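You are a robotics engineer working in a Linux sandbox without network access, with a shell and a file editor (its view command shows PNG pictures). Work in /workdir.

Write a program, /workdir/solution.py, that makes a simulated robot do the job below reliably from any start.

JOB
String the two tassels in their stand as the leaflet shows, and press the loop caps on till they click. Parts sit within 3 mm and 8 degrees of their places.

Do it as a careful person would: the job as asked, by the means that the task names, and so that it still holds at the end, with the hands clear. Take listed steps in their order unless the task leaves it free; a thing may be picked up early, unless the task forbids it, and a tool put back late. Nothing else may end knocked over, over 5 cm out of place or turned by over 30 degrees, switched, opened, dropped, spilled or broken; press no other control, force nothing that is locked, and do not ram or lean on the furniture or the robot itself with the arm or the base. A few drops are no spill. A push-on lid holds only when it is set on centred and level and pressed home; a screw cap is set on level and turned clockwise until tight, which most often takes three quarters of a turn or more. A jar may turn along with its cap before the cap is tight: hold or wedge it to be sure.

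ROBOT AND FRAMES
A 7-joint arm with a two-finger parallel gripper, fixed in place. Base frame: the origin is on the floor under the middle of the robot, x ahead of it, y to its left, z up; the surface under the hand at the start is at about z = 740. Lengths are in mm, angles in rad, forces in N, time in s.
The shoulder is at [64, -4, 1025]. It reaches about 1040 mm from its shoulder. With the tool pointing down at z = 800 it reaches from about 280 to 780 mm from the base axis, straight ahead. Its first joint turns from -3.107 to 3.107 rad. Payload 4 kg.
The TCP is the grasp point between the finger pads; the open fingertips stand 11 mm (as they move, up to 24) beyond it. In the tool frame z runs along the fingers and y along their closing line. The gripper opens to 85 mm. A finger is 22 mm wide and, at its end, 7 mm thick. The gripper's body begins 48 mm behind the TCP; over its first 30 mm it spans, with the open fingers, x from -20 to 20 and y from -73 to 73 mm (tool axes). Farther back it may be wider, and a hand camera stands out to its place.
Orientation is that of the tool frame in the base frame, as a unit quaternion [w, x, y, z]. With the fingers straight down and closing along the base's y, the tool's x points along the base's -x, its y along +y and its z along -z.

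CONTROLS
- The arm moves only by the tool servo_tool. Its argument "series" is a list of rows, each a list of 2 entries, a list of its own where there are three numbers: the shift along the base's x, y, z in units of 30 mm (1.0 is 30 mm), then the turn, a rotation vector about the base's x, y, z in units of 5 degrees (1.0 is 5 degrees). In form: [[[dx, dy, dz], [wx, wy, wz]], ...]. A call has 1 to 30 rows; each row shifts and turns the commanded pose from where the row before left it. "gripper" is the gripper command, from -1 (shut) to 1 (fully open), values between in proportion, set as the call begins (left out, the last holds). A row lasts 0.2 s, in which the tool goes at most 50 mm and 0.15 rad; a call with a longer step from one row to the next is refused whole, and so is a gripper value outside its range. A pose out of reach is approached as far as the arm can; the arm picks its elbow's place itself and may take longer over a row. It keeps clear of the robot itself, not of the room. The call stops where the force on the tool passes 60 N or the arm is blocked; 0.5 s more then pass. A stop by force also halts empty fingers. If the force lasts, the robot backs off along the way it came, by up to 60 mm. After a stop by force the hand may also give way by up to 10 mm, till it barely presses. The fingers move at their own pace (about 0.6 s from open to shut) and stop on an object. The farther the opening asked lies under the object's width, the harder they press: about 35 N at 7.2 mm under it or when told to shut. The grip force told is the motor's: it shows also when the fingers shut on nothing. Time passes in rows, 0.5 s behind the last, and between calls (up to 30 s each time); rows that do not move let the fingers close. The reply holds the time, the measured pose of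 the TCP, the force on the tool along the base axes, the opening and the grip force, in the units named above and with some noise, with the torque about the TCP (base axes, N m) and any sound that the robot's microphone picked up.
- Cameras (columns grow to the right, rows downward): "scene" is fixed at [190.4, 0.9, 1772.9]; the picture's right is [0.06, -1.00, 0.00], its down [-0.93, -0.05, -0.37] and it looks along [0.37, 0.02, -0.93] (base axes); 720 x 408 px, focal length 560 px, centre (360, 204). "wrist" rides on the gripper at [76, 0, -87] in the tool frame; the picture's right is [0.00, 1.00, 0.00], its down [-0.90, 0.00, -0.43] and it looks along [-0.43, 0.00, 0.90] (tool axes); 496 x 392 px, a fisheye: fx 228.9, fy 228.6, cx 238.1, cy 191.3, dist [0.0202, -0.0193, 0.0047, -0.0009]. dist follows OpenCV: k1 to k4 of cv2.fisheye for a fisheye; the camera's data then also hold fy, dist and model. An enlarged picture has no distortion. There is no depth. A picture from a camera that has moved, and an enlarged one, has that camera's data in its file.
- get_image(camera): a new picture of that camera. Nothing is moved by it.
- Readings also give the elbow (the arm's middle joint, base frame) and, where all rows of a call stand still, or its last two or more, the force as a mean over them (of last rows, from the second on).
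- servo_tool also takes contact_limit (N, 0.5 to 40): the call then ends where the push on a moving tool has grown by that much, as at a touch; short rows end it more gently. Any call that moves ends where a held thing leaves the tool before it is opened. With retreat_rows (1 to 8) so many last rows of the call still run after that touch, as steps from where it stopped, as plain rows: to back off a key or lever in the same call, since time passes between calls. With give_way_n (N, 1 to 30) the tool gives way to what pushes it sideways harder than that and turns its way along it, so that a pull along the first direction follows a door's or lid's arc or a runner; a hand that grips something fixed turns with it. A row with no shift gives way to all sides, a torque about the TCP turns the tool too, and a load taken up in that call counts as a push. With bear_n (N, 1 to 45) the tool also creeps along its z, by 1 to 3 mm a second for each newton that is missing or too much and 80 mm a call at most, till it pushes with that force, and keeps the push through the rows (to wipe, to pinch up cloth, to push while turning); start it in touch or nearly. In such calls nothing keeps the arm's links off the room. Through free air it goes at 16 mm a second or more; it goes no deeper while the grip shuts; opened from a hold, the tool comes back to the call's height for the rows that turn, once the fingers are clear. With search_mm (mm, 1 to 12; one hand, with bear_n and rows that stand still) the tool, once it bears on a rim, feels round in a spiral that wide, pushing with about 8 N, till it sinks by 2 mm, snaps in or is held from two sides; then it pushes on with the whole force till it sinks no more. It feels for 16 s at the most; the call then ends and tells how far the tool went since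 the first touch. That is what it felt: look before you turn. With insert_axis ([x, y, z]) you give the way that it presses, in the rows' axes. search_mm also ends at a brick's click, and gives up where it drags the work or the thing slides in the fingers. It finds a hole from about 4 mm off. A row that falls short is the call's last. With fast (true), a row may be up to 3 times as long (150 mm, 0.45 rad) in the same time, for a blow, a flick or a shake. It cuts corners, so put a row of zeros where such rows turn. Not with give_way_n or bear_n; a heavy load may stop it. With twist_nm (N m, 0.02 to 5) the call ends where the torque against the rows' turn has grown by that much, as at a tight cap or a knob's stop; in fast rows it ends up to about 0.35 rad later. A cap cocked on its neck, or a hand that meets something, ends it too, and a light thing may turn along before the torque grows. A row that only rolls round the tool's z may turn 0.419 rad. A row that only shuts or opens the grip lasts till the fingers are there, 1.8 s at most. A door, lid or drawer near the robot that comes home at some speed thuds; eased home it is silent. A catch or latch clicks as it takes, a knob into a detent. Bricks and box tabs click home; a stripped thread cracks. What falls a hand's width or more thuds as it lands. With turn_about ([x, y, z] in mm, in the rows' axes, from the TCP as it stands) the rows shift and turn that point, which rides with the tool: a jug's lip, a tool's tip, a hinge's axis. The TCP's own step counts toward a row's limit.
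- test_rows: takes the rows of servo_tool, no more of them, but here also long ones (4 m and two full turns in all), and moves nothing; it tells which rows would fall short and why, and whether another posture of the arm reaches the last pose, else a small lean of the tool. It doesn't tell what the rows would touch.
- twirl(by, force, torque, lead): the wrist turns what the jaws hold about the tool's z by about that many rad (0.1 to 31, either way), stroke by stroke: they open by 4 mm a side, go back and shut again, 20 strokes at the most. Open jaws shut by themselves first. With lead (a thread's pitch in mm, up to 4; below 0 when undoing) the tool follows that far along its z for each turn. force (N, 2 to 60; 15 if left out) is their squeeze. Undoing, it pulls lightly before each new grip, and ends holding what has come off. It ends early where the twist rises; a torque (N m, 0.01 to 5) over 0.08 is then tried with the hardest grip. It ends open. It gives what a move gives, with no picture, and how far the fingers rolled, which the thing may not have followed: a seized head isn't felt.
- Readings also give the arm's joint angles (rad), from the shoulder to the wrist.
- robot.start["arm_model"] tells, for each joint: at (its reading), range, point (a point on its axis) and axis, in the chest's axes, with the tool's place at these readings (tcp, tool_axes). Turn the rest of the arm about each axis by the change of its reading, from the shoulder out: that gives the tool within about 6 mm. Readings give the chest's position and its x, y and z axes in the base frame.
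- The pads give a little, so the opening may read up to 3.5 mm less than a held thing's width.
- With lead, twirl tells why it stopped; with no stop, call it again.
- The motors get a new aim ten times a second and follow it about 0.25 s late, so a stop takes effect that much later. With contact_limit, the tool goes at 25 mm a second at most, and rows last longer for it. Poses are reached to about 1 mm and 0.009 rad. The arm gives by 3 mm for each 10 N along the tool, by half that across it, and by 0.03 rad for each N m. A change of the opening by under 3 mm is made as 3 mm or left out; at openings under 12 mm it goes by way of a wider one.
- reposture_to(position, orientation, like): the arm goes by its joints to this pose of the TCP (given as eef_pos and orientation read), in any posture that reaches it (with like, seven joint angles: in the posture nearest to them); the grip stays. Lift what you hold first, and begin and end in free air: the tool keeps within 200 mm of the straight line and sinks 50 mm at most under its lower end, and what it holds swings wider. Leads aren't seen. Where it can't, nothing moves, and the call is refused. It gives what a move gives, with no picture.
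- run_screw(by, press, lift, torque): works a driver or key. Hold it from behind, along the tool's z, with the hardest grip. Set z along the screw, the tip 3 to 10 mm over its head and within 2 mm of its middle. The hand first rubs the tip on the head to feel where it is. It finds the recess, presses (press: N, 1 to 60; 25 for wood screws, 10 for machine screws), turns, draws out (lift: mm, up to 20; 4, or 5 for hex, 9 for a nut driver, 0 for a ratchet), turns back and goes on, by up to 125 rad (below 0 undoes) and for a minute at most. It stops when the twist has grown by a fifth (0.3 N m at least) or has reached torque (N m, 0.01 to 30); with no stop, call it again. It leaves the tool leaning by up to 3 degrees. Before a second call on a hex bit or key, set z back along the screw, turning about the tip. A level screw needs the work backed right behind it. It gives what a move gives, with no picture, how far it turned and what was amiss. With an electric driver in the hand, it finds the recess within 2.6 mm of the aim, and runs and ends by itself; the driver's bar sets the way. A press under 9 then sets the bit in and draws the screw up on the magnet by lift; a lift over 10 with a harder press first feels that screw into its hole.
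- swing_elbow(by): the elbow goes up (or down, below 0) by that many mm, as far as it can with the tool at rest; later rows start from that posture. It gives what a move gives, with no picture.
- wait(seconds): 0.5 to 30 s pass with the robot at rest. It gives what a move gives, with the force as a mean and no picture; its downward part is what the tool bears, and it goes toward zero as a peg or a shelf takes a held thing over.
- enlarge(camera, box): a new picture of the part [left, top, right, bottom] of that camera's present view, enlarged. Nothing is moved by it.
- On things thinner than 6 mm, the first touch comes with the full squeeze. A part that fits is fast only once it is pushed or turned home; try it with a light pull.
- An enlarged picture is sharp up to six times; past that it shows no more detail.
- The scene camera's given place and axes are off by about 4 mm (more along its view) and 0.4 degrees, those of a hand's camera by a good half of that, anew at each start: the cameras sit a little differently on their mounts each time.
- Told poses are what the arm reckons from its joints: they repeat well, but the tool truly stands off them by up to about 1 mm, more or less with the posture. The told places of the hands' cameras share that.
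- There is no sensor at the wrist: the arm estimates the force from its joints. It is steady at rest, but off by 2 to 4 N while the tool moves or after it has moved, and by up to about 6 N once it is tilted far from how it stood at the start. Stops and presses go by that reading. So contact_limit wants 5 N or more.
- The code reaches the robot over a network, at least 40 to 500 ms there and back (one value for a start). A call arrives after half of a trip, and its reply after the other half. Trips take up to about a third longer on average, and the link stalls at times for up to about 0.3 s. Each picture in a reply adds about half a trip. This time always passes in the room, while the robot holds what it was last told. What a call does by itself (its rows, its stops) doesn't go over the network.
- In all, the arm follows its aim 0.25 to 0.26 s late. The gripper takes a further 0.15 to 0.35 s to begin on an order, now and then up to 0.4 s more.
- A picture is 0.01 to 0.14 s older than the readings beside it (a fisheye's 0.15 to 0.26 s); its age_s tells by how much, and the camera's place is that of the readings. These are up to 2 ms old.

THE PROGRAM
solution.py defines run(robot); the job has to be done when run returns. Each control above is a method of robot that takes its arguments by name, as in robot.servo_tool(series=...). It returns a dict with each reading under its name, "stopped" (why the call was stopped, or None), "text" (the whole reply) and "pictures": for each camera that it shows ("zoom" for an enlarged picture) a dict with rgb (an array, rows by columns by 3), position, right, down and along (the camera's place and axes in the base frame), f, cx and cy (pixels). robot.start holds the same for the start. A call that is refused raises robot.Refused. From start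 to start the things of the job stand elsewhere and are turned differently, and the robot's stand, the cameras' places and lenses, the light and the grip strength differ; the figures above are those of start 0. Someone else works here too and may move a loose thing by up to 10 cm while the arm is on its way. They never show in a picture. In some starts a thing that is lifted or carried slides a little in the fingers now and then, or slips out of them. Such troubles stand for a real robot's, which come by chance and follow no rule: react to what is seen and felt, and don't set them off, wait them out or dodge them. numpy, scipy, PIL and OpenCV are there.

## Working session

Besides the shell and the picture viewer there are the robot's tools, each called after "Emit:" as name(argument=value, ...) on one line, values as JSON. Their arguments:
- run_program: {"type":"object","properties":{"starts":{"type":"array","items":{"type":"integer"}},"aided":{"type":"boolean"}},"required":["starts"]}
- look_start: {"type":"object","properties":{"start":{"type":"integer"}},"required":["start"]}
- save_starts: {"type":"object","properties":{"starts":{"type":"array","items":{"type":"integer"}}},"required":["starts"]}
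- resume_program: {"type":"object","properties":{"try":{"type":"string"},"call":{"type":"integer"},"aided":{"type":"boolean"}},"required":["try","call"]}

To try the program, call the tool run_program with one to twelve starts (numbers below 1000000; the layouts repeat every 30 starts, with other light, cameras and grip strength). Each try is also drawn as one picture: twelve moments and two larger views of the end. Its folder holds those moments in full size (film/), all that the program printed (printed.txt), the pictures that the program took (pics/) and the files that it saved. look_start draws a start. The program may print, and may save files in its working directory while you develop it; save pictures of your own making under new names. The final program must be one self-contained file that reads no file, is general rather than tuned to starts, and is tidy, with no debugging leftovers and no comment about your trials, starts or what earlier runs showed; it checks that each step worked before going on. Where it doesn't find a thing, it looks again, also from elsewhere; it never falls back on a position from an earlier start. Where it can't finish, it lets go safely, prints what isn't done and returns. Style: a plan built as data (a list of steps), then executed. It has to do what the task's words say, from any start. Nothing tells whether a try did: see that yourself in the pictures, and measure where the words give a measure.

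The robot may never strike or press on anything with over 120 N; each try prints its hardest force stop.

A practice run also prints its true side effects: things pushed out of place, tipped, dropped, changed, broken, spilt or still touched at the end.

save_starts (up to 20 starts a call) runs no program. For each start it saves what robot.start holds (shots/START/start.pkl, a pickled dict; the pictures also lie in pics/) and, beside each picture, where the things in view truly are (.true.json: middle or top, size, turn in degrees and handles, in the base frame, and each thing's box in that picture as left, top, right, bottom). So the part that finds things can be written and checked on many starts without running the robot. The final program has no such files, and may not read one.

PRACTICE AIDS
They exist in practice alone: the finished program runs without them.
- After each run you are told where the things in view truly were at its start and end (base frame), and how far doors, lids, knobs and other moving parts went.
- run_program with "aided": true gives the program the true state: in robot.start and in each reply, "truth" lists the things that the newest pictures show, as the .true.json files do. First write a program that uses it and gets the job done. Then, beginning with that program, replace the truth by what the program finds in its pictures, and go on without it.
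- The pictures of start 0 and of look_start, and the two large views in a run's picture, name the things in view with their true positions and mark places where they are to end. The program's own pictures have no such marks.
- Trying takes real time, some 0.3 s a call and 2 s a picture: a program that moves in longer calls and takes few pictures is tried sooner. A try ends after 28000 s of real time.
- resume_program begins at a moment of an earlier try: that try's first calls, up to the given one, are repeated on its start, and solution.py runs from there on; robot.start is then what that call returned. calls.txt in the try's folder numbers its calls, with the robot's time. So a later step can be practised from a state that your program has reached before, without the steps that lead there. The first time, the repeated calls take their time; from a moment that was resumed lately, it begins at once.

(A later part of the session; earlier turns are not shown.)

```bash
cd /workdir && cat src/p4_bench.py && cat build.sh dev/wrap.py && cat dev/t12.py
```

```text
# ---------------------------------------------------------------- the table

def oblong(points):
    """The frame (x across it, away from the robot) and half sizes of the least rectangle round some points."""
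    (x, y), size, angle = cv2.minAreaRect(points[:, :2].astype(np.float32))
    outward = heading((x, y))
    angle = outward + wrapped(angle + 90 * (size[0] > size[1]) - outward, 180)
    return Pose(turn("Z", angle), np.array([x, y, MAT_Z])), np.sort(size) / 2


def within(frame, half, points):
    """Which points lie over a rectangle."""
    return np.all(np.abs(frame.local(points)[..., :2]) < half, axis=-1)


def spot_mat(views):
    """The rough frame of the mat, or None."""
    patches = [view.on_level(patch, MAT_Z) for view in views for patch in view.patches("felt", 7)[:1]]
    patches = [patch for patch in patches if cv2.contourArea(patch[:, :2].astype(np.float32)) > 30000]
    if not patches:
        return None
    frame, half = oblong(np.vstack(patches))
    return frame if np.all(np.abs(half / MAT_HALF - 0.9) < 0.3) else None


def mat_edges(pose, view):
    return [curve_edges(view, pose(rectangle(MAT_HALF - MAT_BORDER, 0.0, 12)), colour="felt")]


def leaflet_edges(pose, view):
    """The lower part of the leaflet's outline, and its picture of the stand from above."""
    face = pose @ Pose(turn("Y", LEAFLET_LEAN - 90), np.zeros(3))
    outline = rectangle((LEAFLET_LENGTH / 2, LEAFLET_HALF), 0.0, 6) + (LEAFLET_LENGTH / 2, 0, 0)
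    return [curve_edges(view, face(outline)).where(outline[:, 0] < 120),
            curve_edges(view, face(rectangle((24.5, 69.5), 0.0, 4) + (43, -128.5, 0)), colour="walnut")]


def spot_stand(view, mat):
    """The rough frame of the stand, or None."""
    for patch in view.patches("walnut", 9):
        frame, half = oblong(view.on_level(patch, MAT_Z + STAND_PLATE))
        if np.all(np.abs(half - STAND_HALF) < 12) and within(mat, MAT_HALF, frame.at):
            return frame
    return None


def socket_edges(pose, view, middles=SOCKET_Y):
    return [curve_edges(view, pose(np.vstack([ring(radius, STAND_TOP, 48) + (0, y, 0) for y in middles])),
                        np.tile(np.cross(UP, ring(1.0, 0.0, 48)), (len(middles), 1)) @ pose.axes.T)
            for radius in SOCKET_RADII]


def stand_edges(pose, view):
    return [curve_edges(view, pose(rectangle(STAND_HALF, STAND_PLATE, 8)), colour="walnut"), *socket_edges(pose, view)]


class Bench:
    """What is known of the table: mat, stand and leaflet, the loose parts, and the tassels so far."""

    def __init__(self, mat, stand, leaflet):
        self.mat, self.stand, self.leaflet = mat, stand, leaflet
        self.card = leaflet(np.vstack([dotted(LEAFLET_SECTION, 9) + (0, y, 0)
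                                       for y in np.linspace(-LEAFLET_HALF, LEAFLET_HALF, 48)]))
        rims = [stand(ring(SOCKET_RADII[1], STAND_TOP, 36) + (0, y, 0)) for y in SOCKET_Y]
        self.fixtures = np.vstack([self.card, stand(rectangle(STAND_HALF, STAND_PLATE, 6)), *rims])
        self.loose = []
        self.tassels = ([], [])

    def level(self, points, margin=0.0):
        """The height of what lies under points: table, mat, stand or leaflet."""
        on_stand, on_leaflet = (np.moveaxis(frame.local(points), -1, 0) for frame in (self.stand, self.leaflet))
        on_card = (np.abs(on_leaflet[1]) < LEAFLET_HALF + margin) & (on_leaflet[0] > -margin)
        on_socket = np.hypot(on_stand[0], np.abs(on_stand[1]) - SOCKET_Y[0]) < SOCKET_RADII[1] + margin
        return np.select(
            [on_socket, within(self.stand, STAND_HALF + margin, points), within(self.mat, MAT_HALF + margin, points), on_card],
            [MAT_Z + STAND_TOP, MAT_Z + STAND_PLATE, MAT_Z, TABLE_Z + (on_leaflet[0] + margin) / np.tan(np.radians(LEAFLET_LEAN))],
            TABLE_Z)

    def ground(self, view, patch, kind):
        """The middle of a part that lies on the ground and shows as a patch."""
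        spot = view.on_level(patch.mean(axis=0), MAT_Z + kind.height / 2)
        return view.on_level(patch.mean(axis=0), min(self.level(spot), MAT_Z + STAND_PLATE) + kind.height / 2)

    def in_the_open(self, view, point):
        """Whether a part can be seen at a point; the leaflet's pictures of parts seem to lie behind it."""
        behind = self.leaflet.local(point)[0] > 10 and overlaps(view, [point], self.card)[0]
        return within(self.mat, TABLE_HALF, point) and not behind

    def seat(self, kind, side):
        """Where a part belongs."""
        tassel = self.tassels[side]
        foot = tassel[0].pose.at if tassel else self.stand((0.0, SOCKET_Y[side], STAND_PLATE))
        return Pose(self.stand.axes, foot + seat_height(kind) * UP)

    def solids(self, parts=()):
        """The solids of the tassels and of some more parts."""
        return [solid for part in (*parts, *self.tassels[0], *self.tassels[1]) for solid in part.solids]

    def obstacles(self, excepted):
        """Points on all that the hand has to keep clear of."""
        parts = [part for part in (*self.loose, *self.tassels[0], *self.tassels[1]) if part not in excepted]
        return np.vstack([self.fixtures, *(part.points for part in parts)])

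    def forget(self, spot):
        self.loose = [part for part in self.loose if np.linalg.norm(part.middle - spot) > 19]

    def note(self, part):
        self.forget(part.middle)
        self.loose.append(part)

    def take_in(self, view, fingers):
        """Notes the loose parts in a wide picture, and forgets those that it shows to have gone."""
        for part in list(self.loose):
            body, others = part.solids[0], self.solids(other for other in self.loose if other is not part)
            if (view.shows(body).all() and view.filled(part.kind.colour, view.project(body)) < 0.05
                    and not (view.cover([body]) & view.cover(others + fingers)).any()):
                self.loose.remove(part)
        for part in spot_parts(view, self.ground, self.solids() + fingers):
            if self.in_the_open(view, part.middle):
                self.note(part)

    def traces(self, kind, view, fingers):
        """Where a part may lie half hidden: at patches of its colour that no noted part accounts for."""
        scale = view.f / (view.camera.at[2] - MAT_Z)
        spots = [self.ground(view, patch, kind)
                 for patch in view.without(self.solids(self.loose) + fingers).patches(kind.colour, 6 * scale)
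                 if 0.5 < cv2.contourArea(patch) / (kind.radius * scale) ** 2 < 6]
        return [Part.along(kind, spot, UP) for spot in spots if self.in_the_open(view, spot)]

    def at_rest(self, part, views):
        """A measured part, fitted again as standing or lying on level ground, where it nearly does so."""
        if part.kind.reversible and part.pose.z[2] < 0:
            part = part.flipped()
        flat = np.ptp([self.level(part.points, margin) for margin in (-2, 2)]) == 0
        frame = turn("Z", heading(part.pose.z))
        if part.tilt < (12 if flat else 7):
            tilt = 0.0
        elif flat and part.kind is CAP and abs(part.tilt - 90) < 10:
            tilt = 90.0
        else:
            return part
        rested = part.turned(frame @ turn("Y", tilt - part.tilt) @ frame.T @ part.pose.axes)
        gap = rested.solids[0][:, 2].min() - self.level(rested.middle)
        if abs(gap) > 6:
            return part
        slack = ((4.0, 4.0, 0.01), (15.0 if tilt else 0.01, 0.01, 10.0))
        return refine(Part(part.kind, rested.pose.moved(-gap * UP)), views, (2.5, 1.5, 1, 0.7), slack, frame)[0]


#!/bin/bash
# build.sh [dev]
cd /workdir; python - "$@" <<'P'
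import glob,sys
s='\n\n\n'.join(open(f).read().strip('\n') for f in sorted(glob.glob('src/p*.py')))+'\n'
for a in sys.argv[1:]: s+=open('dev/wrap.py' if a=='dev' else a).read()
compile(s,'solution.py','exec');open('solution.py','w').write(s);print(len(s.split('\n')),'lines')
P


# ======== dev logging ========
import pickle as _pk, sys as _sys, traceback as _tb, time as _tm
np.set_printoptions(suppress=True,linewidth=200,precision=1)
_LOG=[];_F=open('trace.txt','w');_CALLS=[]
def _p(*a): print(len(_CALLS),*a,file=_F,flush=True)
class _Rob:
    def __init__(s,r): s.r=r;s.start=r.start;s.Refused=r.Refused;s.truth=[]
    def __getattr__(s,n):
        def f(**k):
            try: rep=getattr(s.r,n)(**k)
            except s.Refused as e:
                _CALLS.append((n,k,str(e)));_p('REFUSED',n,str(e)[:150]);raise
            d={a:b for a,b in rep.items() if a!='pictures'}
            d['pictures']={c:{a:(cv2.imencode('.png',b)[1] if a=='rgb' else b) for a,b in p.items()} for c,p in rep.get('pictures',{}).items()}
            _CALLS.append((n,k,d))
            if d['pictures']: s.truth=rep.get('truth',[])
            if rep.get('stopped'): _p('  stopped',n,rep['stopped'][:110],rep.get('eef_pos'),rep.get('wrist_force'))
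            for ln in rep['text'].split('\n'):
                if any(w in ln for w in('sound','heard','click','thud','microphone')): _p('  SOUND',ln[:200])
            if n=='test_rows' and 'fall short' in rep['text']: _p('  short',rep['text'][:200].replace('\n',' '))
            if n=='reposture_to': _p('  reposture',np.array(rep['joint angles']))
            return rep
        return f
_run=run;_fit=fit
def fit(pose,views,*a,**k):
    r=_fit(pose,views,*a,**k);st=[f.name for f in _tb.extract_stack()[-6:-1] if f.name[0] not in '_<']
    _LOG.append(dict(st=st,call=len(_CALLS),views=[getattr(v,'call',None) for v in views],pose=(pose.axes,pose.at),out=(r[0].axes,r[0].at),match=r[1],step=_S.get('step')))
    return r
_look=Arm.look;_S={}
def _l(s,*a,**k):
    v=_look(s,*a,**k);v.call=len(_CALLS)-1;return v
Arm.look=_l
def _true(job,part):
    k=part.kind;c=part.pose(UP*(92 if k is SKIRT else 15.8 if k is CAP else k.height/2))
    T=[t for t in job.robot.truth if t['name']==k.name]
    if not T: return ''
    t=min(T,key=lambda t:np.linalg.norm(t['centre']-c));return f"err {c-t['centre']} tilt {t['tilt']} yaw {t['yaw']}"
def _wrap(cls,name,after):
    if not hasattr(cls,name): return
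    f=getattr(cls,name)
    def _g(s,*a,**k):
        n=len(_LOG);before=getattr(s,'grasp',None);t=_tm.process_time()
        try: r=f(s,*a,**k)
        except Setback as e:
            _p('  FAIL',name,e,[round(float(l['match']),2) for l in _LOG[n:]][-8:]);raise
        _S['t']=_tm.process_time()-t
        _p(' ',name,after(s,r,a,before),'m',round(float(max([l['match'] for l in _LOG[n:]] or [0])),2));return r
    setattr(cls,name,_g)
def _last(kind): return Part(kind,Pose(*_LOG[-1]['out']))
def _phi(g): return round(np.degrees(np.arctan2(g.grip.z[0],-g.grip.z[2])),1)
_wrap(Job,'measure',lambda s,r,a,b:r and f"{s.bench.mat.local(r.middle)} tilt {r.tilt:.0f} {_true(s,r)}")
_wrap(Job,'calibrate',lambda s,r,a,b:(_S.update(mount=(s.arm.mount.axes,s.arm.mount.at),cast=s.arm.cast),s.arm.mount.at,s.arm.cast*100)[1:])
_wrap(Planner,'grasp',lambda s,r,a,b:r and f"phi {_phi(r[0])} spot {r[0].grip(r[0].kind.waist*UP)-fingertip(r[0].width)*UP} hand {hand_angles(r[1].axes)} t {_S['t']:.1f}")
_wrap(Job,'pick',lambda s,r,a,b:f"open {s.arm.reply['opening']} shift {_LOG[-1]['out'][1]-_LOG[-1]['pose'][1]}")
_wrap(Job,'look_at_held',lambda s,r,a,b:f"slid {s.grasp.grip(b.kind.waist*UP)-b.grip(b.kind.waist*UP)} turned {Rotation.from_matrix(s.grasp.grip.axes@b.grip.axes.T).as_rotvec(degrees=True)} {_true(s,s.grasp.part(s.arm.pose))}")
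_wrap(Job,'locate_stem',lambda s,r,a,b:s.bench.stand.local(r))
_wrap(Job,'locate_socket',lambda s,r,a,b:s.bench.stand.local(r))
_wrap(Job,'line_up',lambda s,r,a,b:f"{s.arm.pose.at-r.at} hand {hand_angles(r.axes)} j {np.array(s.arm.reply['joint angles'])} F {s.arm.reply['wrist_force']}")
_wrap(Job,'lower',lambda s,r,a,b:f"{s.arm.pose.at-a[0].at} F {s.arm.reply['wrist_force']}")
_wrap(Planner,'low_way',lambda s,r,a,b:f"n {len(r)} z {[int(p.at[2]) for p in r[::5]]} t {_S['t']:.1f}")
_wrap(Job,'lay_down',lambda s,r,a,b:s.bench.mat.local(r.middle))
_wrap(Job,'inspect',lambda s,r,a,b:f"{'ok' if r else 'NONE'} {_last(a[0]).middle-Part(a[0],s.bench.seat(*a)).middle} tilt {_last(a[0]).tilt:.1f} twist {s.loop_twist(_last(a[0])):.1f} {_true(s,_last(a[0]))}")
_wrap(Job,'take_loop',lambda s,r,a,b:f"open {s.arm.reply['opening']} at {s.arm.pose.at} shift {_LOG[-1]['out'][1]-_LOG[-1]['pose'][1]}")
_wrap(Job,'press_till_click',lambda s,r,a,b:[(c[2]['eef_pos'][2],c[2]['wrist_force'][2]) for c in _CALLS[-6:] if 'eef_pos' in c[2] and 'wrist_force' in c[2]])
_co=Job.carry_out
def _c(s,step,**k):
    _S['step']=step.text;_p('STEP',step.text,'t',s.arm.reply['clock'],len(s.bench.loose) if s.bench else '');return _co(s,step,**k)
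Job.carry_out=_c
def run(robot):
    r=_Rob(robot)
    try: _run(r)
    finally:
        _pk.dump(dict(start=robot.start,calls=_CALLS,fits=_LOG,S=_S),open('log.pkl','wb'))
from lg import *
import time,collections
class R: pass
def world(f):
    m,st,P,S,start=pickle.load(open(f,'rb'));mat=Pose(*m);r=R();r.start=start;arm=Arm(r)
    b=Bench(mat,Pose(*st),mat@Pose(np.eye(3),np.array([rng.uniform(170,182),-15,-9.])));return arm,b
def lie(k,zone):
    h=rng.uniform(0,360)
    if k in(BALL,SMALL): t=rng.choice([0,90,rng.uniform(50,90)])
    elif k is CAP: t=rng.choice([0,90,90,90,108])
    elif k is BELL: t=rng.choice([0,180,100,130])
    elif k is SKIRT: t=rng.choice([0,94,94])
    else: t=0
    if zone=='gutter':
        if k in(CAP,SKIRT) and t: h=rng.choice([90,-90])+rng.normal()*8
        if k in(RUFF,COLLAR,DISC): t,h=rng.choice([5,20,50]),180
    if zone=='edge' and k in(RUFF,COLLAR,DISC): t,h=rng.choice([0,20,45]),180
    if zone=='edge' and k is CAP and rng.random()<.3: t,h=143,180
    return turn('ZYZ',[h,t,rng.uniform(0,360)])
def place(b,k,zone):
    ax=b.mat.axes@lie(k,zone);fr=b.stand if zone in('plate','beside') else b.mat
    a=rng.uniform(0,2*np.pi)
    p0,d=dict(gutter=((170,rng.uniform(-200,180)),(0,0)),edge=((-240,rng.uniform(-400,400)),(1,0)),plate=((rng.uniform(-33,33),rng.uniform(-25,25)),(0,0)),
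        beside=((150*np.cos(a),200*np.sin(a)),(-np.cos(a),-np.sin(a))),free=((rng.uniform(-380,140),rng.uniform(-560,560)),(0,0)))[zone]
    def drop(xy):
        p=Part(k,Pose(ax,fr((*xy,0))-ax@k.middle));P=p.points;l=b.leaflet.local(P);s=b.stand.local(P)
        g=np.maximum(b.level(P),np.where((l[:,0]>0)&(abs(l[:,1])<208),740+l[:,0]/np.tan(np.radians(33.5)),0))
        g=np.maximum(g,np.where(np.hypot(s[:,0],abs(s[:,1])-65)<33,900,0))
        return Part(k,p.pose.moved(UP*(g-P[:,2]).max()))
    p=drop(p0)
    if any(d):
        for s in range(200):
            q=drop(np.add(p0,np.multiply(d,s)))
            if q.middle[2]>p.middle[2]+.5: break
            p=q
    return p if p.middle[2]<850 else None
if __name__=='__main__':
  rng=np.random.default_rng(int(sys.argv[1]));F=sorted(glob.glob('smp/*.survey'));n=int(sys.argv[2])
  for zone in sys.argv[3:]:
    out=[]
    for k in KINDS:
        if k is SKIRT and zone=='plate': continue
        res='';T=0
        while len(res)<n:
            arm,b=world(rng.choice(F));side=int(rng.integers(2));i=KINDS.index(k)
            for s in(0,1):
                for kk in KINDS[:i+(s<side)]: b.tassels[s].append(Part(kk,b.seat(kk,s)))
            p=place(b,k,zone)
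            if p is None: continue
            b.note(p);pl=Planner(arm,b);t=time.time()
            res+='D' if pl.grasp(p,side) else 'd' if pl.grasp(p) else 'r' if hasattr(pl,'nudge') and pl.nudge(p) else '-';T=max(T,time.time()-t)
        out.append(f'{k.name[-9:]} {res} {T:.0f}s')
    print(zone,' | '.join(out),flush=True)
```

Emit:
run_program(starts=[13,19,0,2,3,4,5,9,30,31,32,33], aided=true)

```text
start 13: the program ran to its end; ended at 1395 s after 1048 calls; force stops 0; side effects: none; picture: runs/014_start13/film.png
truly, at the start (base frame, mm): tassel skirt middle [645.0, 496.0, 841.0], turned -48.0 degrees; ruff middle [664.0, 46.0, 755.0], turned -12.0 degrees; bell mould middle [678.0, 301.0, 763.0], turned -44.0 degrees; collar middle [491.0, 412.0, 753.0], turned 11.0 degrees; ball mould middle [678.0, 229.0, 762.0], turned -136.0 degrees; disc bead middle [491.0, 514.0, 753.0], turned -52.0 degrees; small bead middle [607.0, 272.0, 757.0], turned -76.0 degrees; tassel skirt middle [709.0, -148.0, 841.0], turned -41.0 degrees; ruff middle [619.0, -222.0, 755.0], turned -134.0 degrees; bell mould middle [542.0, -198.0, 763.0], turned -106.0 degrees; collar middle [374.0, -160.0, 744.0], turned 123.0 degrees; ball mould middle [481.0, -91.0, 762.0], turned -45.0 degrees; disc bead middle [619.0, -52.0, 753.0], turned 37.0 degrees; small bead middle [697.0, -234.0, 757.0], turned 3.0 degrees; loop cap middle [405.0, 326.0, 748.0], turned -78.0 degrees; loop cap middle [723.0, 7.0, 757.0], turned -157.0 degrees
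truly, at the end (base frame, mm): tassel skirt middle [525.0, 150.0, 861.0], turned -21.0 degrees; ruff middle [524.0, 150.0, 847.0], turned 17.0 degrees; bell mould middle [525.0, 150.0, 868.0], turned -128.0 degrees; collar middle [524.0, 150.0, 887.0], turned -20.0 degrees; ball mould middle [524.0, 149.0, 905.0], turned -52.0 degrees; disc bead middle [524.0, 20.0, 923.0], turned -105.0 degrees; small bead middle [525.0, 150.0, 936.0], turned -93.0 degrees; tassel skirt middle [524.0, 19.0, 861.0], turned 29.0 degrees; ruff middle [523.0, 19.0, 847.0], turned 157.0 degrees; bell mould middle [524.0, 19.0, 868.0], turned -58.0 degrees; collar middle [524.0, 19.0, 887.0], turned 75.0 degrees; ball mould middle [523.0, 19.0, 905.0], turned -113.0 degrees; disc bead middle [525.0, 149.0, 923.0], turned -43.0 degrees; small bead middle [523.0, 19.0, 936.0], turned 30.0 degrees; loop cap middle [525.0, 150.0, 961.0], turned 90.0 degrees; loop cap middle [524.0, 20.0, 961.0], turned 90.0 degrees
stand a skirt in the left socket: a move was cut short (stopped in row 6: the held thing left the tool; the commanded pose is now the measured one)
string the right ruff: the ruff is no longer where it was
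string the right ball mould: the ball mould has left the fingers
Both tassels are strung, and both caps have clicked.

start 19: the program ran to its end; ended at 1146 s after 965 calls; force stops 0; side effects: none; picture: runs/014_start19/film.png
truly, at the start (base frame, mm): tassel skirt middle [652.0, 451.0, 841.0], turned -37.0 degrees; ruff middle [509.0, 402.0, 755.0], turned 107.0 degrees; bell mould middle [641.0, 350.0, 763.0], turned 11.0 degrees; collar middle [535.0, 478.0, 753.0], turned 85.0 degrees; ball mould middle [705.0, 76.0, 762.0], turned 154.0 degrees; disc bead middle [720.0, 462.0, 753.0], turned 4.0 degrees; small bead middle [486.0, 510.0, 757.0], turned 31.0 degrees; tassel skirt middle [674.0, -164.0, 841.0], turned -126.0 degrees; ruff middle [706.0, -247.0, 755.0], turned -20.0 degrees; bell mould middle [350.0, -197.0, 755.0], turned 144.0 degrees; collar middle [541.0, -280.0, 753.0], turned 60.0 degrees; ball mould middle [515.0, -117.0, 762.0], turned -62.0 degrees; disc bead middle [699.0, -59.0, 753.0], turned 97.0 degrees; small bead middle [490.0, -329.0, 757.0], turned 156.0 degrees; loop cap middle [408.0, 346.0, 748.0], turned -33.0 degrees; loop cap middle [432.0, -118.0, 748.0], turned 83.0 degrees
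truly, at the end (base frame, mm): tassel skirt middle [524.0, 149.0, 861.0], turned -104.0 degrees; ruff middle [524.0, 149.0, 847.0], turned 88.0 degrees; bell mould middle [524.0, 149.0, 868.0], turned -7.0 degrees; collar middle [524.0, 150.0, 887.0], turned 55.0 degrees; ball mould middle [523.0, 149.0, 905.0], turned 91.0 degrees; disc bead middle [524.0, 19.0, 923.0], turned 61.0 degrees; small bead middle [523.0, 149.0, 936.0], turned 1.0 degrees; tassel skirt middle [524.0, 18.0, 861.0], turned -59.0 degrees; ruff middle [524.0, 19.0, 847.0], turned -20.0 degrees; bell mould middle [524.0, 19.0, 868.0], turned -85.0 degrees; collar middle [524.0, 19.0, 887.0], turned 70.0 degrees; ball mould middle [524.0, 18.0, 905.0], turned -40.0 degrees; disc bead middle [524.0, 149.0, 923.0], turned -163.0 degrees; small bead middle [523.0, 18.0, 936.0], turned -163.0 degrees; loop cap middle [524.0, 150.0, 961.0], turned 90.0 degrees; loop cap middle [524.0, 19.0, 961.0], turned 90.0 degrees
Both tassels are strung, and both caps have clicked.

start 0: the program ran to its end; ended at 1087 s after 940 calls; force stops 0; side effects: none; picture: runs/014_start0/film.png
truly, at the start (base frame, mm): tassel skirt middle [686.0, 401.0, 841.0], turned 144.0 degrees; ruff middle [381.0, 112.0, 746.0], turned 17.0 degrees; bell mould middle [390.0, 248.0, 755.0], turned 59.0 degrees; collar middle [572.0, 325.0, 753.0], turned 143.0 degrees; ball mould middle [603.0, -138.0, 762.0], turned 32.0 degrees; disc bead middle [587.0, 142.0, 753.0], turned -63.0 degrees; small bead middle [668.0, 148.0, 757.0], turned 77.0 degrees; tassel skirt middle [720.0, -155.0, 841.0], turned 10.0 degrees; ruff middle [512.0, -311.0, 755.0], turned 162.0 degrees; bell mould middle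 [672.0, -336.0, 763.0], turned 110.0 degrees; collar middle [630.0, -218.0, 753.0], turned 150.0 degrees; ball mould middle [693.0, 47.0, 762.0], turned -108.0 degrees; disc bead middle [708.0, -16.0, 753.0], turned 12.0 degrees; small bead middle [436.0, -153.0, 748.0], turned 81.0 degrees; loop cap middle [505.0, 222.0, 757.0], turned 12.0 degrees; loop cap middle [723.0, -242.0, 757.0], turned 40.0 degrees
truly, at the end (base frame, mm): tassel skirt middle [523.0, -81.0, 861.0], turned 151.0 degrees; ruff middle [523.0, 49.0, 847.0], turned 98.0 degrees; bell mould middle [524.0, 49.0, 868.0], turned -23.0 degrees; collar middle [524.0, 49.0, 887.0], turned 132.0 degrees; ball mould middle [524.0, -81.0, 905.0], turned -81.0 degrees; disc bead middle [523.0, 49.0, 923.0], turned -13.0 degrees; small bead middle [523.0, 50.0, 936.0], turned 77.0 degrees; tassel skirt middle [524.0, 49.0, 861.0], turned -24.0 degrees; ruff middle [523.0, -81.0, 847.0], turned 162.0 degrees; bell mould middle [523.0, -80.0, 868.0], turned 156.0 degrees; collar middle [523.0, -81.0, 887.0], turned 166.0 degrees; ball mould middle [524.0, 49.0, 905.0], turned -105.0 degrees; disc bead middle [523.0, -81.0, 923.0], turned 1.0 degrees; small bead middle [523.0, -81.0, 936.0], turned 41.0 degrees; loop cap middle [524.0, 49.0, 961.0], turned -90.0 degrees; loop cap middle [523.0, -81.0, 961.0], turned 90.0 degrees
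Both tassels are strung, and both caps have clicked.

start 2: the program ran to its end; ended at 1463 s after 1078 calls; force stops 0; side effects: none; picture: runs/014_start2/film.png
truly, at the start (base frame, mm): tassel skirt middle [669.0, 359.0, 841.0], turned 146.0 degrees; ruff middle [563.0, 519.0, 755.0], turned 109.0 degrees; bell mould middle [681.0, 259.0, 763.0], turned -152.0 degrees; collar middle [504.0, 374.0, 753.0], turned -51.0 degrees; ball mould middle [695.0, 536.0, 762.0], turned -57.0 degrees; disc bead middle [398.0, 313.0, 744.0], turned -49.0 degrees; small bead middle [392.0, 360.0, 748.0], turned -132.0 degrees; tassel skirt middle [652.0, -2.0, 841.0], turned -136.0 degrees; ruff middle [470.0, -69.0, 755.0], turned 153.0 degrees; bell mould middle [686.0, 86.0, 763.0], turned -71.0 degrees; collar middle [458.0, 8.0, 753.0], turned 179.0 degrees; ball mould middle [404.0, -16.0, 753.0], turned -96.0 degrees; disc bead middle [621.0, -74.0, 753.0], turned 150.0 degrees; small bead middle [555.0, 7.0, 757.0], turned -73.0 degrees; loop cap middle [560.0, 597.0, 757.0], turned -106.0 degrees; loop cap middle [566.0, -39.0, 757.0], turned -112.0 degrees
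truly, at the end (base frame, mm): tassel skirt middle [524.0, 248.0, 861.0], turned 100.0 degrees; ruff middle [523.0, 249.0, 847.0], turned 97.0 degrees; bell mould middle [525.0, 248.0, 868.0], turned 136.0 degrees; collar middle [524.0, 249.0, 887.0], turned -37.0 degrees; ball mould middle [523.0, 119.0, 905.0], turned -78.0 degrees; disc bead middle [524.0, 248.0, 923.0], turned -89.0 degrees; small bead middle [524.0, 249.0, 936.0], turned -152.0 degrees; tassel skirt middle [523.0, 119.0, 861.0], turned -72.0 degrees; ruff middle [524.0, 119.0, 847.0], turned -158.0 degrees; bell mould middle [524.0, 119.0, 868.0], turned -44.0 degrees; collar middle [523.0, 120.0, 887.0], turned 138.0 degrees; ball mould middle [524.0, 248.0, 905.0], turned -134.0 degrees; disc bead middle [524.0, 119.0, 923.0], turned 170.0 degrees; small bead middle [523.0, 119.0, 936.0], turned -108.0 degrees; loop cap middle [523.0, 119.0, 961.0], turned 90.0 degrees; loop cap middle [524.0, 249.0, 961.0], turned 90.0 degrees
string the right ruff: the ruff is no longer where it was
string the left ball mould: the arm finds no way to a pose
set the right loop cap on: the loop cap has turned in the fingers
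set the right loop cap on: the loop cap caught on its way in
Both tassels are strung, and both caps have clicked.

start 3: the program ran to its end; ended at 1224 s after 990 calls; force stops 0; side effects: none; picture: runs/014_start3/film.png
truly, at the start (base frame, mm): tassel skirt middle [693.0, 327.0, 841.0], turned 171.0 degrees; ruff middle [438.0, 167.0, 746.0], turned -155.0 degrees; bell mould middle [510.0, 345.0, 763.0], turned -15.0 degrees; collar middle [693.0, 173.0, 753.0], turned 129.0 degrees; ball mould middle [777.0, 342.0, 762.0], turned 80.0 degrees; disc bead middle [730.0, 79.0, 753.0], turned -95.0 degrees; small bead middle [546.0, 452.0, 757.0], turned 104.0 degrees; tassel skirt middle [666.0, -247.0, 841.0], turned -166.0 degrees; ruff middle [666.0, -382.0, 755.0], turned 139.0 degrees; bell mould middle [486.0, -128.0, 760.0], turned -102.0 degrees; collar middle [416.0, -409.0, 744.0], turned -18.0 degrees; ball mould middle [695.0, -89.0, 762.0], turned 142.0 degrees; disc bead middle [677.0, -171.0, 753.0], turned -9.0 degrees; small bead middle [784.0, -187.0, 757.0], turned 64.0 degrees; loop cap middle [587.0, 391.0, 757.0], turned 137.0 degrees; loop cap middle [735.0, -177.0, 757.0], turned -18.0 degrees
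truly, at the end (base frame, mm): tassel skirt middle [575.0, -30.0, 861.0], turned -175.0 degrees; ruff middle [574.0, 98.0, 847.0], turned -115.0 degrees; bell mould middle [575.0, -30.0, 868.0], turned -60.0 degrees; collar middle [575.0, 99.0, 887.0], turned -153.0 degrees; ball mould middle [574.0, -30.0, 905.0], turned 49.0 degrees; disc bead middle [574.0, 98.0, 923.0], turned -100.0 degrees; small bead middle [575.0, 98.0, 936.0], turned 77.0 degrees; tassel skirt middle [574.0, 99.0, 861.0], turned -177.0 degrees; ruff middle [574.0, -30.0, 847.0], turned 170.0 degrees; bell mould middle [575.0, 99.0, 868.0], turned -132.0 degrees; collar middle [575.0, -30.0, 887.0], turned 33.0 degrees; ball mould middle [575.0, 99.0, 905.0], turned 83.0 degrees; disc bead middle [575.0, -29.0, 923.0], turned -1.0 degrees; small bead middle [574.0, -30.0, 936.0], turned 78.0 degrees; loop cap middle [574.0, 99.0, 961.0], turned 90.0 degrees; loop cap middle [575.0, -29.0, 961.0], turned 90.0 degrees
stand a skirt in the left socket: the tassel skirt has left the fingers
Both tassels are strung, and both caps have clicked.

start 4: the program ran to its end; ended at 1256 s after 986 calls; force stops 0; side effects: none; picture: runs/014_start4/film.png
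truly, at the start (base frame, mm): tassel skirt middle [490.0, 384.0, 841.0], turned -69.0 degrees; ruff middle [655.0, 350.0, 755.0], turned 117.0 degrees; bell mould middle [561.0, 520.0, 763.0], turned -121.0 degrees; collar middle [375.0, 394.0, 744.0], turned -139.0 degrees; ball mould middle [677.0, 444.0, 762.0], turned -15.0 degrees; disc bead middle [399.0, 341.0, 744.0], turned 56.0 degrees; small bead middle [507.0, 604.0, 757.0], turned 159.0 degrees; tassel skirt middle [630.0, -94.0, 841.0], turned -81.0 degrees; ruff middle [560.0, -234.0, 755.0], turned 54.0 degrees; bell mould middle [720.0, -120.0, 763.0], turned -29.0 degrees; collar middle [704.0, 53.0, 753.0], turned -97.0 degrees; ball mould middle [384.0, -17.0, 755.0], turned -141.0 degrees; disc bead middle [463.0, -124.0, 753.0], turned -173.0 degrees; small bead middle [694.0, -28.0, 757.0], turned 47.0 degrees; loop cap middle [500.0, 462.0, 757.0], turned 164.0 degrees; loop cap middle [682.0, 108.0, 757.0], turned 21.0 degrees
truly, at the end (base frame, mm): tassel skirt middle [524.0, 248.0, 861.0], turned -37.0 degrees; ruff middle [524.0, 249.0, 847.0], turned 48.0 degrees; bell mould middle [525.0, 248.0, 868.0], turned -139.0 degrees; collar middle [524.0, 248.0, 887.0], turned -158.0 degrees; ball mould middle [524.0, 248.0, 905.0], turned -25.0 degrees; disc bead middle [524.0, 248.0, 923.0], turned 36.0 degrees; small bead middle [524.0, 118.0, 936.0], turned 120.0 degrees; tassel skirt middle [524.0, 118.0, 861.0], turned -7.0 degrees; ruff middle [524.0, 119.0, 847.0], turned 74.0 degrees; bell mould middle [523.0, 118.0, 868.0], turned -19.0 degrees; collar middle [524.0, 118.0, 887.0], turned -167.0 degrees; ball mould middle [524.0, 118.0, 905.0], turned -115.0 degrees; disc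 bead middle [524.0, 118.0, 923.0], turned -142.0 degrees; small bead middle [524.0, 248.0, 936.0], turned 78.0 degrees; loop cap middle [524.0, 119.0, 961.0], turned 90.0 degrees; loop cap middle [524.0, 248.0, 961.0], turned 90.0 degrees
string the right disc bead: the disc bead has turned in the fingers
Both tassels are strung, and both caps have clicked.

start 5: the program ran to its end; ended at 1288 s after 1078 calls; force stops 0; side effects: none; picture: runs/014_start5/film.png
truly, at the start (base frame, mm): tassel skirt middle [930.0, -85.0, 841.0], turned -108.0 degrees; ruff middle [605.0, 117.0, 746.0], turned -104.0 degrees; bell mould middle [718.0, -213.0, 763.0], turned 103.0 degrees; collar middle [810.0, -273.0, 753.0], turned -135.0 degrees; ball mould middle [702.0, -305.0, 762.0], turned -93.0 degrees; disc bead middle [740.0, -139.0, 753.0], turned 119.0 degrees; small bead middle [604.0, -103.0, 757.0], turned 47.0 degrees; tassel skirt middle [344.0, -593.0, 841.0], turned -165.0 degrees; ruff middle [284.0, -341.0, 746.0], turned -50.0 degrees; bell mould middle [320.0, -445.0, 763.0], turned 166.0 degrees; collar middle [362.0, -279.0, 744.0], turned -145.0 degrees; ball mould middle [393.0, -345.0, 762.0], turned -22.0 degrees; disc bead middle [561.0, -413.0, 753.0], turned -57.0 degrees; small bead middle [513.0, -573.0, 757.0], turned 4.0 degrees; loop cap middle [637.0, -41.0, 748.0], turned -73.0 degrees; loop cap middle [628.0, -448.0, 757.0], turned -2.0 degrees
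truly, at the end (base frame, mm): tassel skirt middle [617.0, -194.0, 861.0], turned -88.0 degrees; ruff middle [525.0, -287.0, 847.0], turned -139.0 degrees; bell mould middle [617.0, -194.0, 868.0], turned 91.0 degrees; collar middle [617.0, -195.0, 887.0], turned -128.0 degrees; ball mould middle [617.0, -194.0, 905.0], turned -148.0 degrees; disc bead middle [617.0, -195.0, 923.0], turned -174.0 degrees; small bead middle [616.0, -194.0, 936.0], turned 58.0 degrees; tassel skirt middle [525.0, -287.0, 861.0], turned -94.0 degrees; ruff middle [617.0, -194.0, 847.0], turned -63.0 degrees; bell mould middle [525.0, -286.0, 868.0], turned -170.0 degrees; collar middle [524.0, -287.0, 887.0], turned -175.0 degrees; ball mould middle [525.0, -286.0, 905.0], turned -8.0 degrees; disc bead middle [524.0, -286.0, 923.0], turned -140.0 degrees; small bead middle [524.0, -286.0, 936.0], turned 22.0 degrees; loop cap middle [617.0, -194.0, 961.0], turned 45.0 degrees; loop cap middle [525.0, -287.0, 961.0], turned 45.0 degrees
string the left ruff: a move was cut short (stopped in row 6: the held thing left the tool; the commanded pose is now the measured one)
string the left bell mould: the bell mould is no longer where it was
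press the left loop cap on: the cap is not seen sitting as the leaflet shows
press the left loop cap on: the cap is not seen sitting as the leaflet shows
Both tassels are strung, and both caps have clicked.

start 9: the program ran to its end; ended at 1674 s after 1034 calls; force stops 0; side effects: none; picture: runs/014_start9/film.png
truly, at the start (base frame, mm): tassel skirt middle [329.0, 415.0, 758.0], turned -95.0 degrees; ruff middle [654.0, 102.0, 755.0], turned 155.0 degrees; bell mould middle [558.0, 167.0, 763.0], turned 80.0 degrees; collar middle [442.0, 210.0, 750.0], turned -126.0 degrees; ball mould middle [693.0, 256.0, 762.0], turned 107.0 degrees; disc bead middle [444.0, 122.0, 750.0], turned -90.0 degrees; small bead middle [724.0, 369.0, 757.0], turned 32.0 degrees; tassel skirt middle [715.0, -365.0, 841.0], turned -3.0 degrees; ruff middle [490.0, -389.0, 755.0], turned 51.0 degrees; bell mould middle [648.0, -376.0, 763.0], turned -156.0 degrees; collar middle [688.0, -210.0, 753.0], turned -41.0 degrees; ball mould middle [473.0, -188.0, 762.0], turned 180.0 degrees; disc bead middle [616.0, -128.0, 753.0], turned -92.0 degrees; small bead middle [605.0, -235.0, 757.0], turned 151.0 degrees; loop cap middle [568.0, 426.0, 748.0], turned 102.0 degrees; loop cap middle [712.0, -129.0, 757.0], turned -112.0 degrees
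truly, at the end (base frame, mm): tassel skirt middle [523.0, 49.0, 861.0], turned 53.0 degrees; ruff middle [523.0, 49.0, 847.0], turned -94.0 degrees; bell mould middle [523.0, 49.0, 868.0], turned 137.0 degrees; collar middle [523.0, 50.0, 887.0], turned 40.0 degrees; ball mould middle [525.0, -80.0, 905.0], turned 76.0 degrees; disc bead middle [523.0, 50.0, 923.0], turned 93.0 degrees; small bead middle [525.0, -80.0, 936.0], turned -12.0 degrees; ruff middle [524.0, -81.0, 847.0], turned 61.0 degrees; bell mould middle [524.0, -81.0, 868.0], turned -115.0 degrees; collar middle [524.0, -81.0, 887.0], turned -43.0 degrees; ball mould middle [523.0, 50.0, 905.0], turned 171.0 degrees; disc bead middle [524.0, -80.0, 923.0], turned -93.0 degrees; small bead middle [523.0, 49.0, 936.0], turned -177.0 degrees; loop cap middle [524.0, -81.0, 961.0], turned -90.0 degrees; loop cap middle [523.0, 49.0, 961.0], turned -90.0 degrees; tassel stand middle [524.0, -16.0, 768.0], turned -90.0 degrees
set the right loop cap on: the loop cap is no longer where it was
Both tassels are strung, and both caps have clicked.

start 30: the program ran to its end; ended at 1222 s after 995 calls; force stops 0; side effects: none; picture: runs/014_start30/film.png
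truly, at the start (base frame, mm): tassel skirt middle [686.0, 401.0, 841.0], turned 144.0 degrees; ruff middle [381.0, 112.0, 746.0], turned 17.0 degrees; bell mould middle [390.0, 248.0, 755.0], turned 59.0 degrees; collar middle [572.0, 325.0, 753.0], turned 143.0 degrees; ball mould middle [603.0, -138.0, 762.0], turned 32.0 degrees; disc bead middle [587.0, 142.0, 753.0], turned -63.0 degrees; small bead middle [668.0, 148.0, 757.0], turned 77.0 degrees; tassel skirt middle [720.0, -155.0, 841.0], turned 10.0 degrees; ruff middle [512.0, -311.0, 755.0], turned 162.0 degrees; bell mould middle [672.0, -336.0, 763.0], turned 110.0 degrees; collar middle [630.0, -218.0, 753.0], turned 151.0 degrees; ball mould middle [693.0, 47.0, 762.0], turned -108.0 degrees; disc bead middle [708.0, -16.0, 753.0], turned 12.0 degrees; small bead middle [436.0, -153.0, 748.0], turned 81.0 degrees; loop cap middle [505.0, 222.0, 757.0], turned 13.0 degrees; loop cap middle [723.0, -242.0, 757.0], turned 40.0 degrees
truly, at the end (base frame, mm): tassel skirt middle [525.0, -80.0, 861.0], turned 149.0 degrees; ruff middle [524.0, 49.0, 847.0], turned 97.0 degrees; bell mould middle [523.0, 48.0, 868.0], turned 101.0 degrees; collar middle [524.0, 48.0, 887.0], turned 133.0 degrees; ball mould middle [524.0, -79.0, 905.0], turned -79.0 degrees; disc bead middle [523.0, 48.0, 923.0], turned -13.0 degrees; small bead middle [525.0, 48.0, 936.0], turned 68.0 degrees; tassel skirt middle [524.0, 48.0, 861.0], turned 79.0 degrees; ruff middle [525.0, -80.0, 847.0], turned 162.0 degrees; bell mould middle [524.0, -80.0, 868.0], turned 113.0 degrees; collar middle [525.0, -81.0, 887.0], turned 170.0 degrees; ball mould middle [525.0, 49.0, 905.0], turned -103.0 degrees; disc bead middle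 [525.0, -80.0, 923.0], turned 1.0 degrees; small bead middle [525.0, -80.0, 936.0], turned 40.0 degrees; loop cap middle [524.0, 48.0, 961.0], turned -90.0 degrees; loop cap middle [525.0, -80.0, 961.0], turned 90.0 degrees
string the right bell mould: the bell mould is no longer where it was
Both tassels are strung, and both caps have clicked.

start 31: the program ran to its end; ended at 1476 s after 1010 calls; force stops 0; side effects: none; picture: runs/014_start31/film.png
truly, at the start (base frame, mm): tassel skirt middle [705.0, 313.0, 841.0], turned -80.0 degrees; ruff middle [708.0, 79.0, 755.0], turned 155.0 degrees; bell mould middle [528.0, 135.0, 763.0], turned 28.0 degrees; collar middle [570.0, 307.0, 753.0], turned -108.0 degrees; ball mould middle [458.0, 145.0, 753.0], turned -22.0 degrees; disc bead middle [434.0, 67.0, 744.0], turned -73.0 degrees; small bead middle [484.0, 230.0, 750.0], turned -75.0 degrees; tassel skirt middle [719.0, -183.0, 841.0], turned 41.0 degrees; ruff middle [493.0, -261.0, 754.0], turned 29.0 degrees; bell mould middle [362.0, -289.0, 755.0], turned -117.0 degrees; collar middle [590.0, -345.0, 753.0], turned -28.0 degrees; ball mould middle [614.0, -469.0, 762.0], turned -3.0 degrees; disc bead middle [708.0, -404.0, 753.0], turned -109.0 degrees; small bead middle [703.0, -324.0, 757.0], turned -24.0 degrees; loop cap middle [636.0, 79.0, 757.0], turned 107.0 degrees; loop cap middle [644.0, -197.0, 757.0], turned 117.0 degrees
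truly, at the end (base frame, mm): tassel skirt middle [573.0, -130.0, 861.0], turned -78.0 degrees; ruff middle [574.0, 0.0, 847.0], turned 144.0 degrees; bell mould middle [573.0, 0.0, 868.0], turned 38.0 degrees; collar middle [575.0, 0.0, 887.0], turned -140.0 degrees; ball mould middle [574.0, 0.0, 905.0], turned -94.0 degrees; disc bead middle [573.0, 0.0, 923.0], turned -144.0 degrees; small bead middle [574.0, -1.0, 936.0], turned 119.0 degrees; tassel skirt middle [574.0, 0.0, 861.0], turned 99.0 degrees; ruff middle [573.0, -130.0, 847.0], turned -163.0 degrees; bell mould middle [573.0, -130.0, 868.0], turned -35.0 degrees; collar middle [573.0, -129.0, 887.0], turned -12.0 degrees; ball mould middle [573.0, -130.0, 905.0], turned 27.0 degrees; disc bead middle [573.0, -130.0, 923.0], turned -86.0 degrees; small bead middle [573.0, -129.0, 936.0], turned -5.0 degrees; loop cap middle [573.0, -130.0, 961.0], turned -90.0 degrees; loop cap middle [574.0, -1.0, 961.0], turned -90.0 degrees
set the left loop cap on: a move was cut short (stopped in row 16: the held thing left the tool; the commanded pose is now the measured one)
Both tassels are strung, and both caps have clicked.

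start 32: the program ran to its end; ended at 1187 s after 999 calls; force stops 0; side effects: tassel loop0 is still touched; picture: runs/014_start32/film.png
truly, at the start (base frame, mm): tassel skirt middle [669.0, 359.0, 841.0], turned 146.0 degrees; ruff middle [563.0, 519.0, 755.0], turned 109.0 degrees; bell mould middle [681.0, 259.0, 763.0], turned -152.0 degrees; collar middle [504.0, 374.0, 753.0], turned -51.0 degrees; ball mould middle [695.0, 536.0, 762.0], turned -57.0 degrees; disc bead middle [398.0, 313.0, 744.0], turned -49.0 degrees; small bead middle [392.0, 360.0, 748.0], turned -132.0 degrees; tassel skirt middle [652.0, -2.0, 841.0], turned -136.0 degrees; ruff middle [470.0, -69.0, 755.0], turned 153.0 degrees; bell mould middle [686.0, 86.0, 763.0], turned -71.0 degrees; collar middle [458.0, 8.0, 753.0], turned 179.0 degrees; ball mould middle [404.0, -16.0, 753.0], turned -96.0 degrees; disc bead middle [621.0, -74.0, 753.0], turned 150.0 degrees; small bead middle [555.0, 7.0, 757.0], turned -73.0 degrees; loop cap middle [559.0, 597.0, 757.0], turned -106.0 degrees; loop cap middle [566.0, -39.0, 757.0], turned -112.0 degrees
truly, at the end (base frame, mm): tassel skirt middle [523.0, 249.0, 861.0], turned 102.0 degrees; ruff middle [523.0, 248.0, 847.0], turned 89.0 degrees; bell mould middle [523.0, 248.0, 868.0], turned 146.0 degrees; collar middle [524.0, 249.0, 887.0], turned -39.0 degrees; ball mould middle [523.0, 119.0, 905.0], turned -88.0 degrees; disc bead middle [523.0, 248.0, 923.0], turned -89.0 degrees; small bead middle [523.0, 248.0, 936.0], turned -151.0 degrees; tassel skirt middle [523.0, 119.0, 861.0], turned -73.0 degrees; ruff middle [523.0, 119.0, 847.0], turned 112.0 degrees; bell mould middle [523.0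, 119.0, 868.0], turned -60.0 degrees; collar middle [523.0, 119.0, 887.0], turned 140.0 degrees; ball mould middle [523.0, 248.0, 905.0], turned -138.0 degrees; disc bead middle [524.0, 119.0, 923.0], turned 169.0 degrees; small bead middle [523.0, 119.0, 936.0], turned -85.0 degrees; loop cap middle [530.0, 534.0, 1066.0], turned -105.0 degrees; loop cap middle [523.0, 249.0, 961.0], turned 89.0 degrees
set the right loop cap on: the arm finds no way to a pose
set the right loop cap on: the arm finds no way to a pose
set the right loop cap on: the arm finds no way to a pose
set the right loop cap on: the arm finds no way to a pose
set the right loop cap on: the arm finds no way to a pose
set the right loop cap on: the arm finds no way to a pose
set the right loop cap on: the arm finds no way to a pose
set the right loop cap on: the arm finds no way to a pose
set the right loop cap on: the arm finds no way to a pose
set the right loop cap on: the arm finds no way to a pose
take the hand clear: the arm finds no way to a pose
take the hand clear: the arm finds no way to a pose
take the hand clear: the arm finds no way to a pose
take the hand clear: the arm finds no way to a pose
take the hand clear: the arm finds no way to a pose
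take the hand clear: the arm finds no way to a pose
take the hand clear: the arm finds no way to a pose
take the hand clear: the arm finds no way to a pose
take the hand clear: the arm finds no way to a pose
take the hand clear: the arm finds no way to a pose
Not done: set the right loop cap on; press the right loop cap on

start 33: the program ran to its end; ended at 1181 s after 988 calls; force stops 0; side effects: none; picture: runs/014_start33/film.png
truly, at the start (base frame, mm): tassel skirt middle [693.0, 327.0, 841.0], turned 171.0 degrees; ruff middle [438.0, 167.0, 746.0], turned -155.0 degrees; bell mould middle [510.0, 345.0, 763.0], turned -15.0 degrees; collar middle [693.0, 173.0, 753.0], turned 129.0 degrees; ball mould middle [777.0, 342.0, 762.0], turned 80.0 degrees; disc bead middle [730.0, 79.0, 753.0], turned -95.0 degrees; small bead middle [546.0, 452.0, 757.0], turned 104.0 degrees; tassel skirt middle [666.0, -247.0, 841.0], turned -166.0 degrees; ruff middle [666.0, -382.0, 755.0], turned 139.0 degrees; bell mould middle [486.0, -128.0, 760.0], turned -102.0 degrees; collar middle [416.0, -409.0, 744.0], turned -18.0 degrees; ball mould middle [695.0, -89.0, 762.0], turned 142.0 degrees; disc bead middle [677.0, -171.0, 753.0], turned -9.0 degrees; small bead middle [784.0, -187.0, 757.0], turned 64.0 degrees; loop cap middle [587.0, 391.0, 757.0], turned 137.0 degrees; loop cap middle [735.0, -177.0, 757.0], turned -18.0 degrees
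truly, at the end (base frame, mm): tassel skirt middle [574.0, 99.0, 861.0], turned 64.0 degrees; ruff middle [574.0, 98.0, 847.0], turned -115.0 degrees; bell mould middle [575.0, -30.0, 868.0], turned -55.0 degrees; collar middle [574.0, 98.0, 887.0], turned -151.0 degrees; ball mould middle [575.0, -31.0, 905.0], turned 49.0 degrees; disc bead middle [575.0, 98.0, 923.0], turned -97.0 degrees; small bead middle [574.0, 98.0, 936.0], turned 73.0 degrees; ruff middle [575.0, -31.0, 847.0], turned 158.0 degrees; bell mould middle [574.0, 98.0, 868.0], turned 78.0 degrees; collar middle [575.0, -31.0, 887.0], turned 34.0 degrees; ball mould middle [574.0, 99.0, 905.0], turned 83.0 degrees; disc bead middle [574.0, -31.0, 923.0], turned -2.0 degrees; small bead middle [574.0, -30.0, 936.0], turned 84.0 degrees; loop cap middle [574.0, 99.0, 961.0], turned 90.0 degrees; loop cap middle [575.0, -30.0, 961.0], turned 90.0 degrees; tassel stand middle [574.0, 34.0, 768.0], turned -90.0 degrees
string the right ruff: the ruff is no longer where it was
Both tassels are strung, and both caps have clicked.
```

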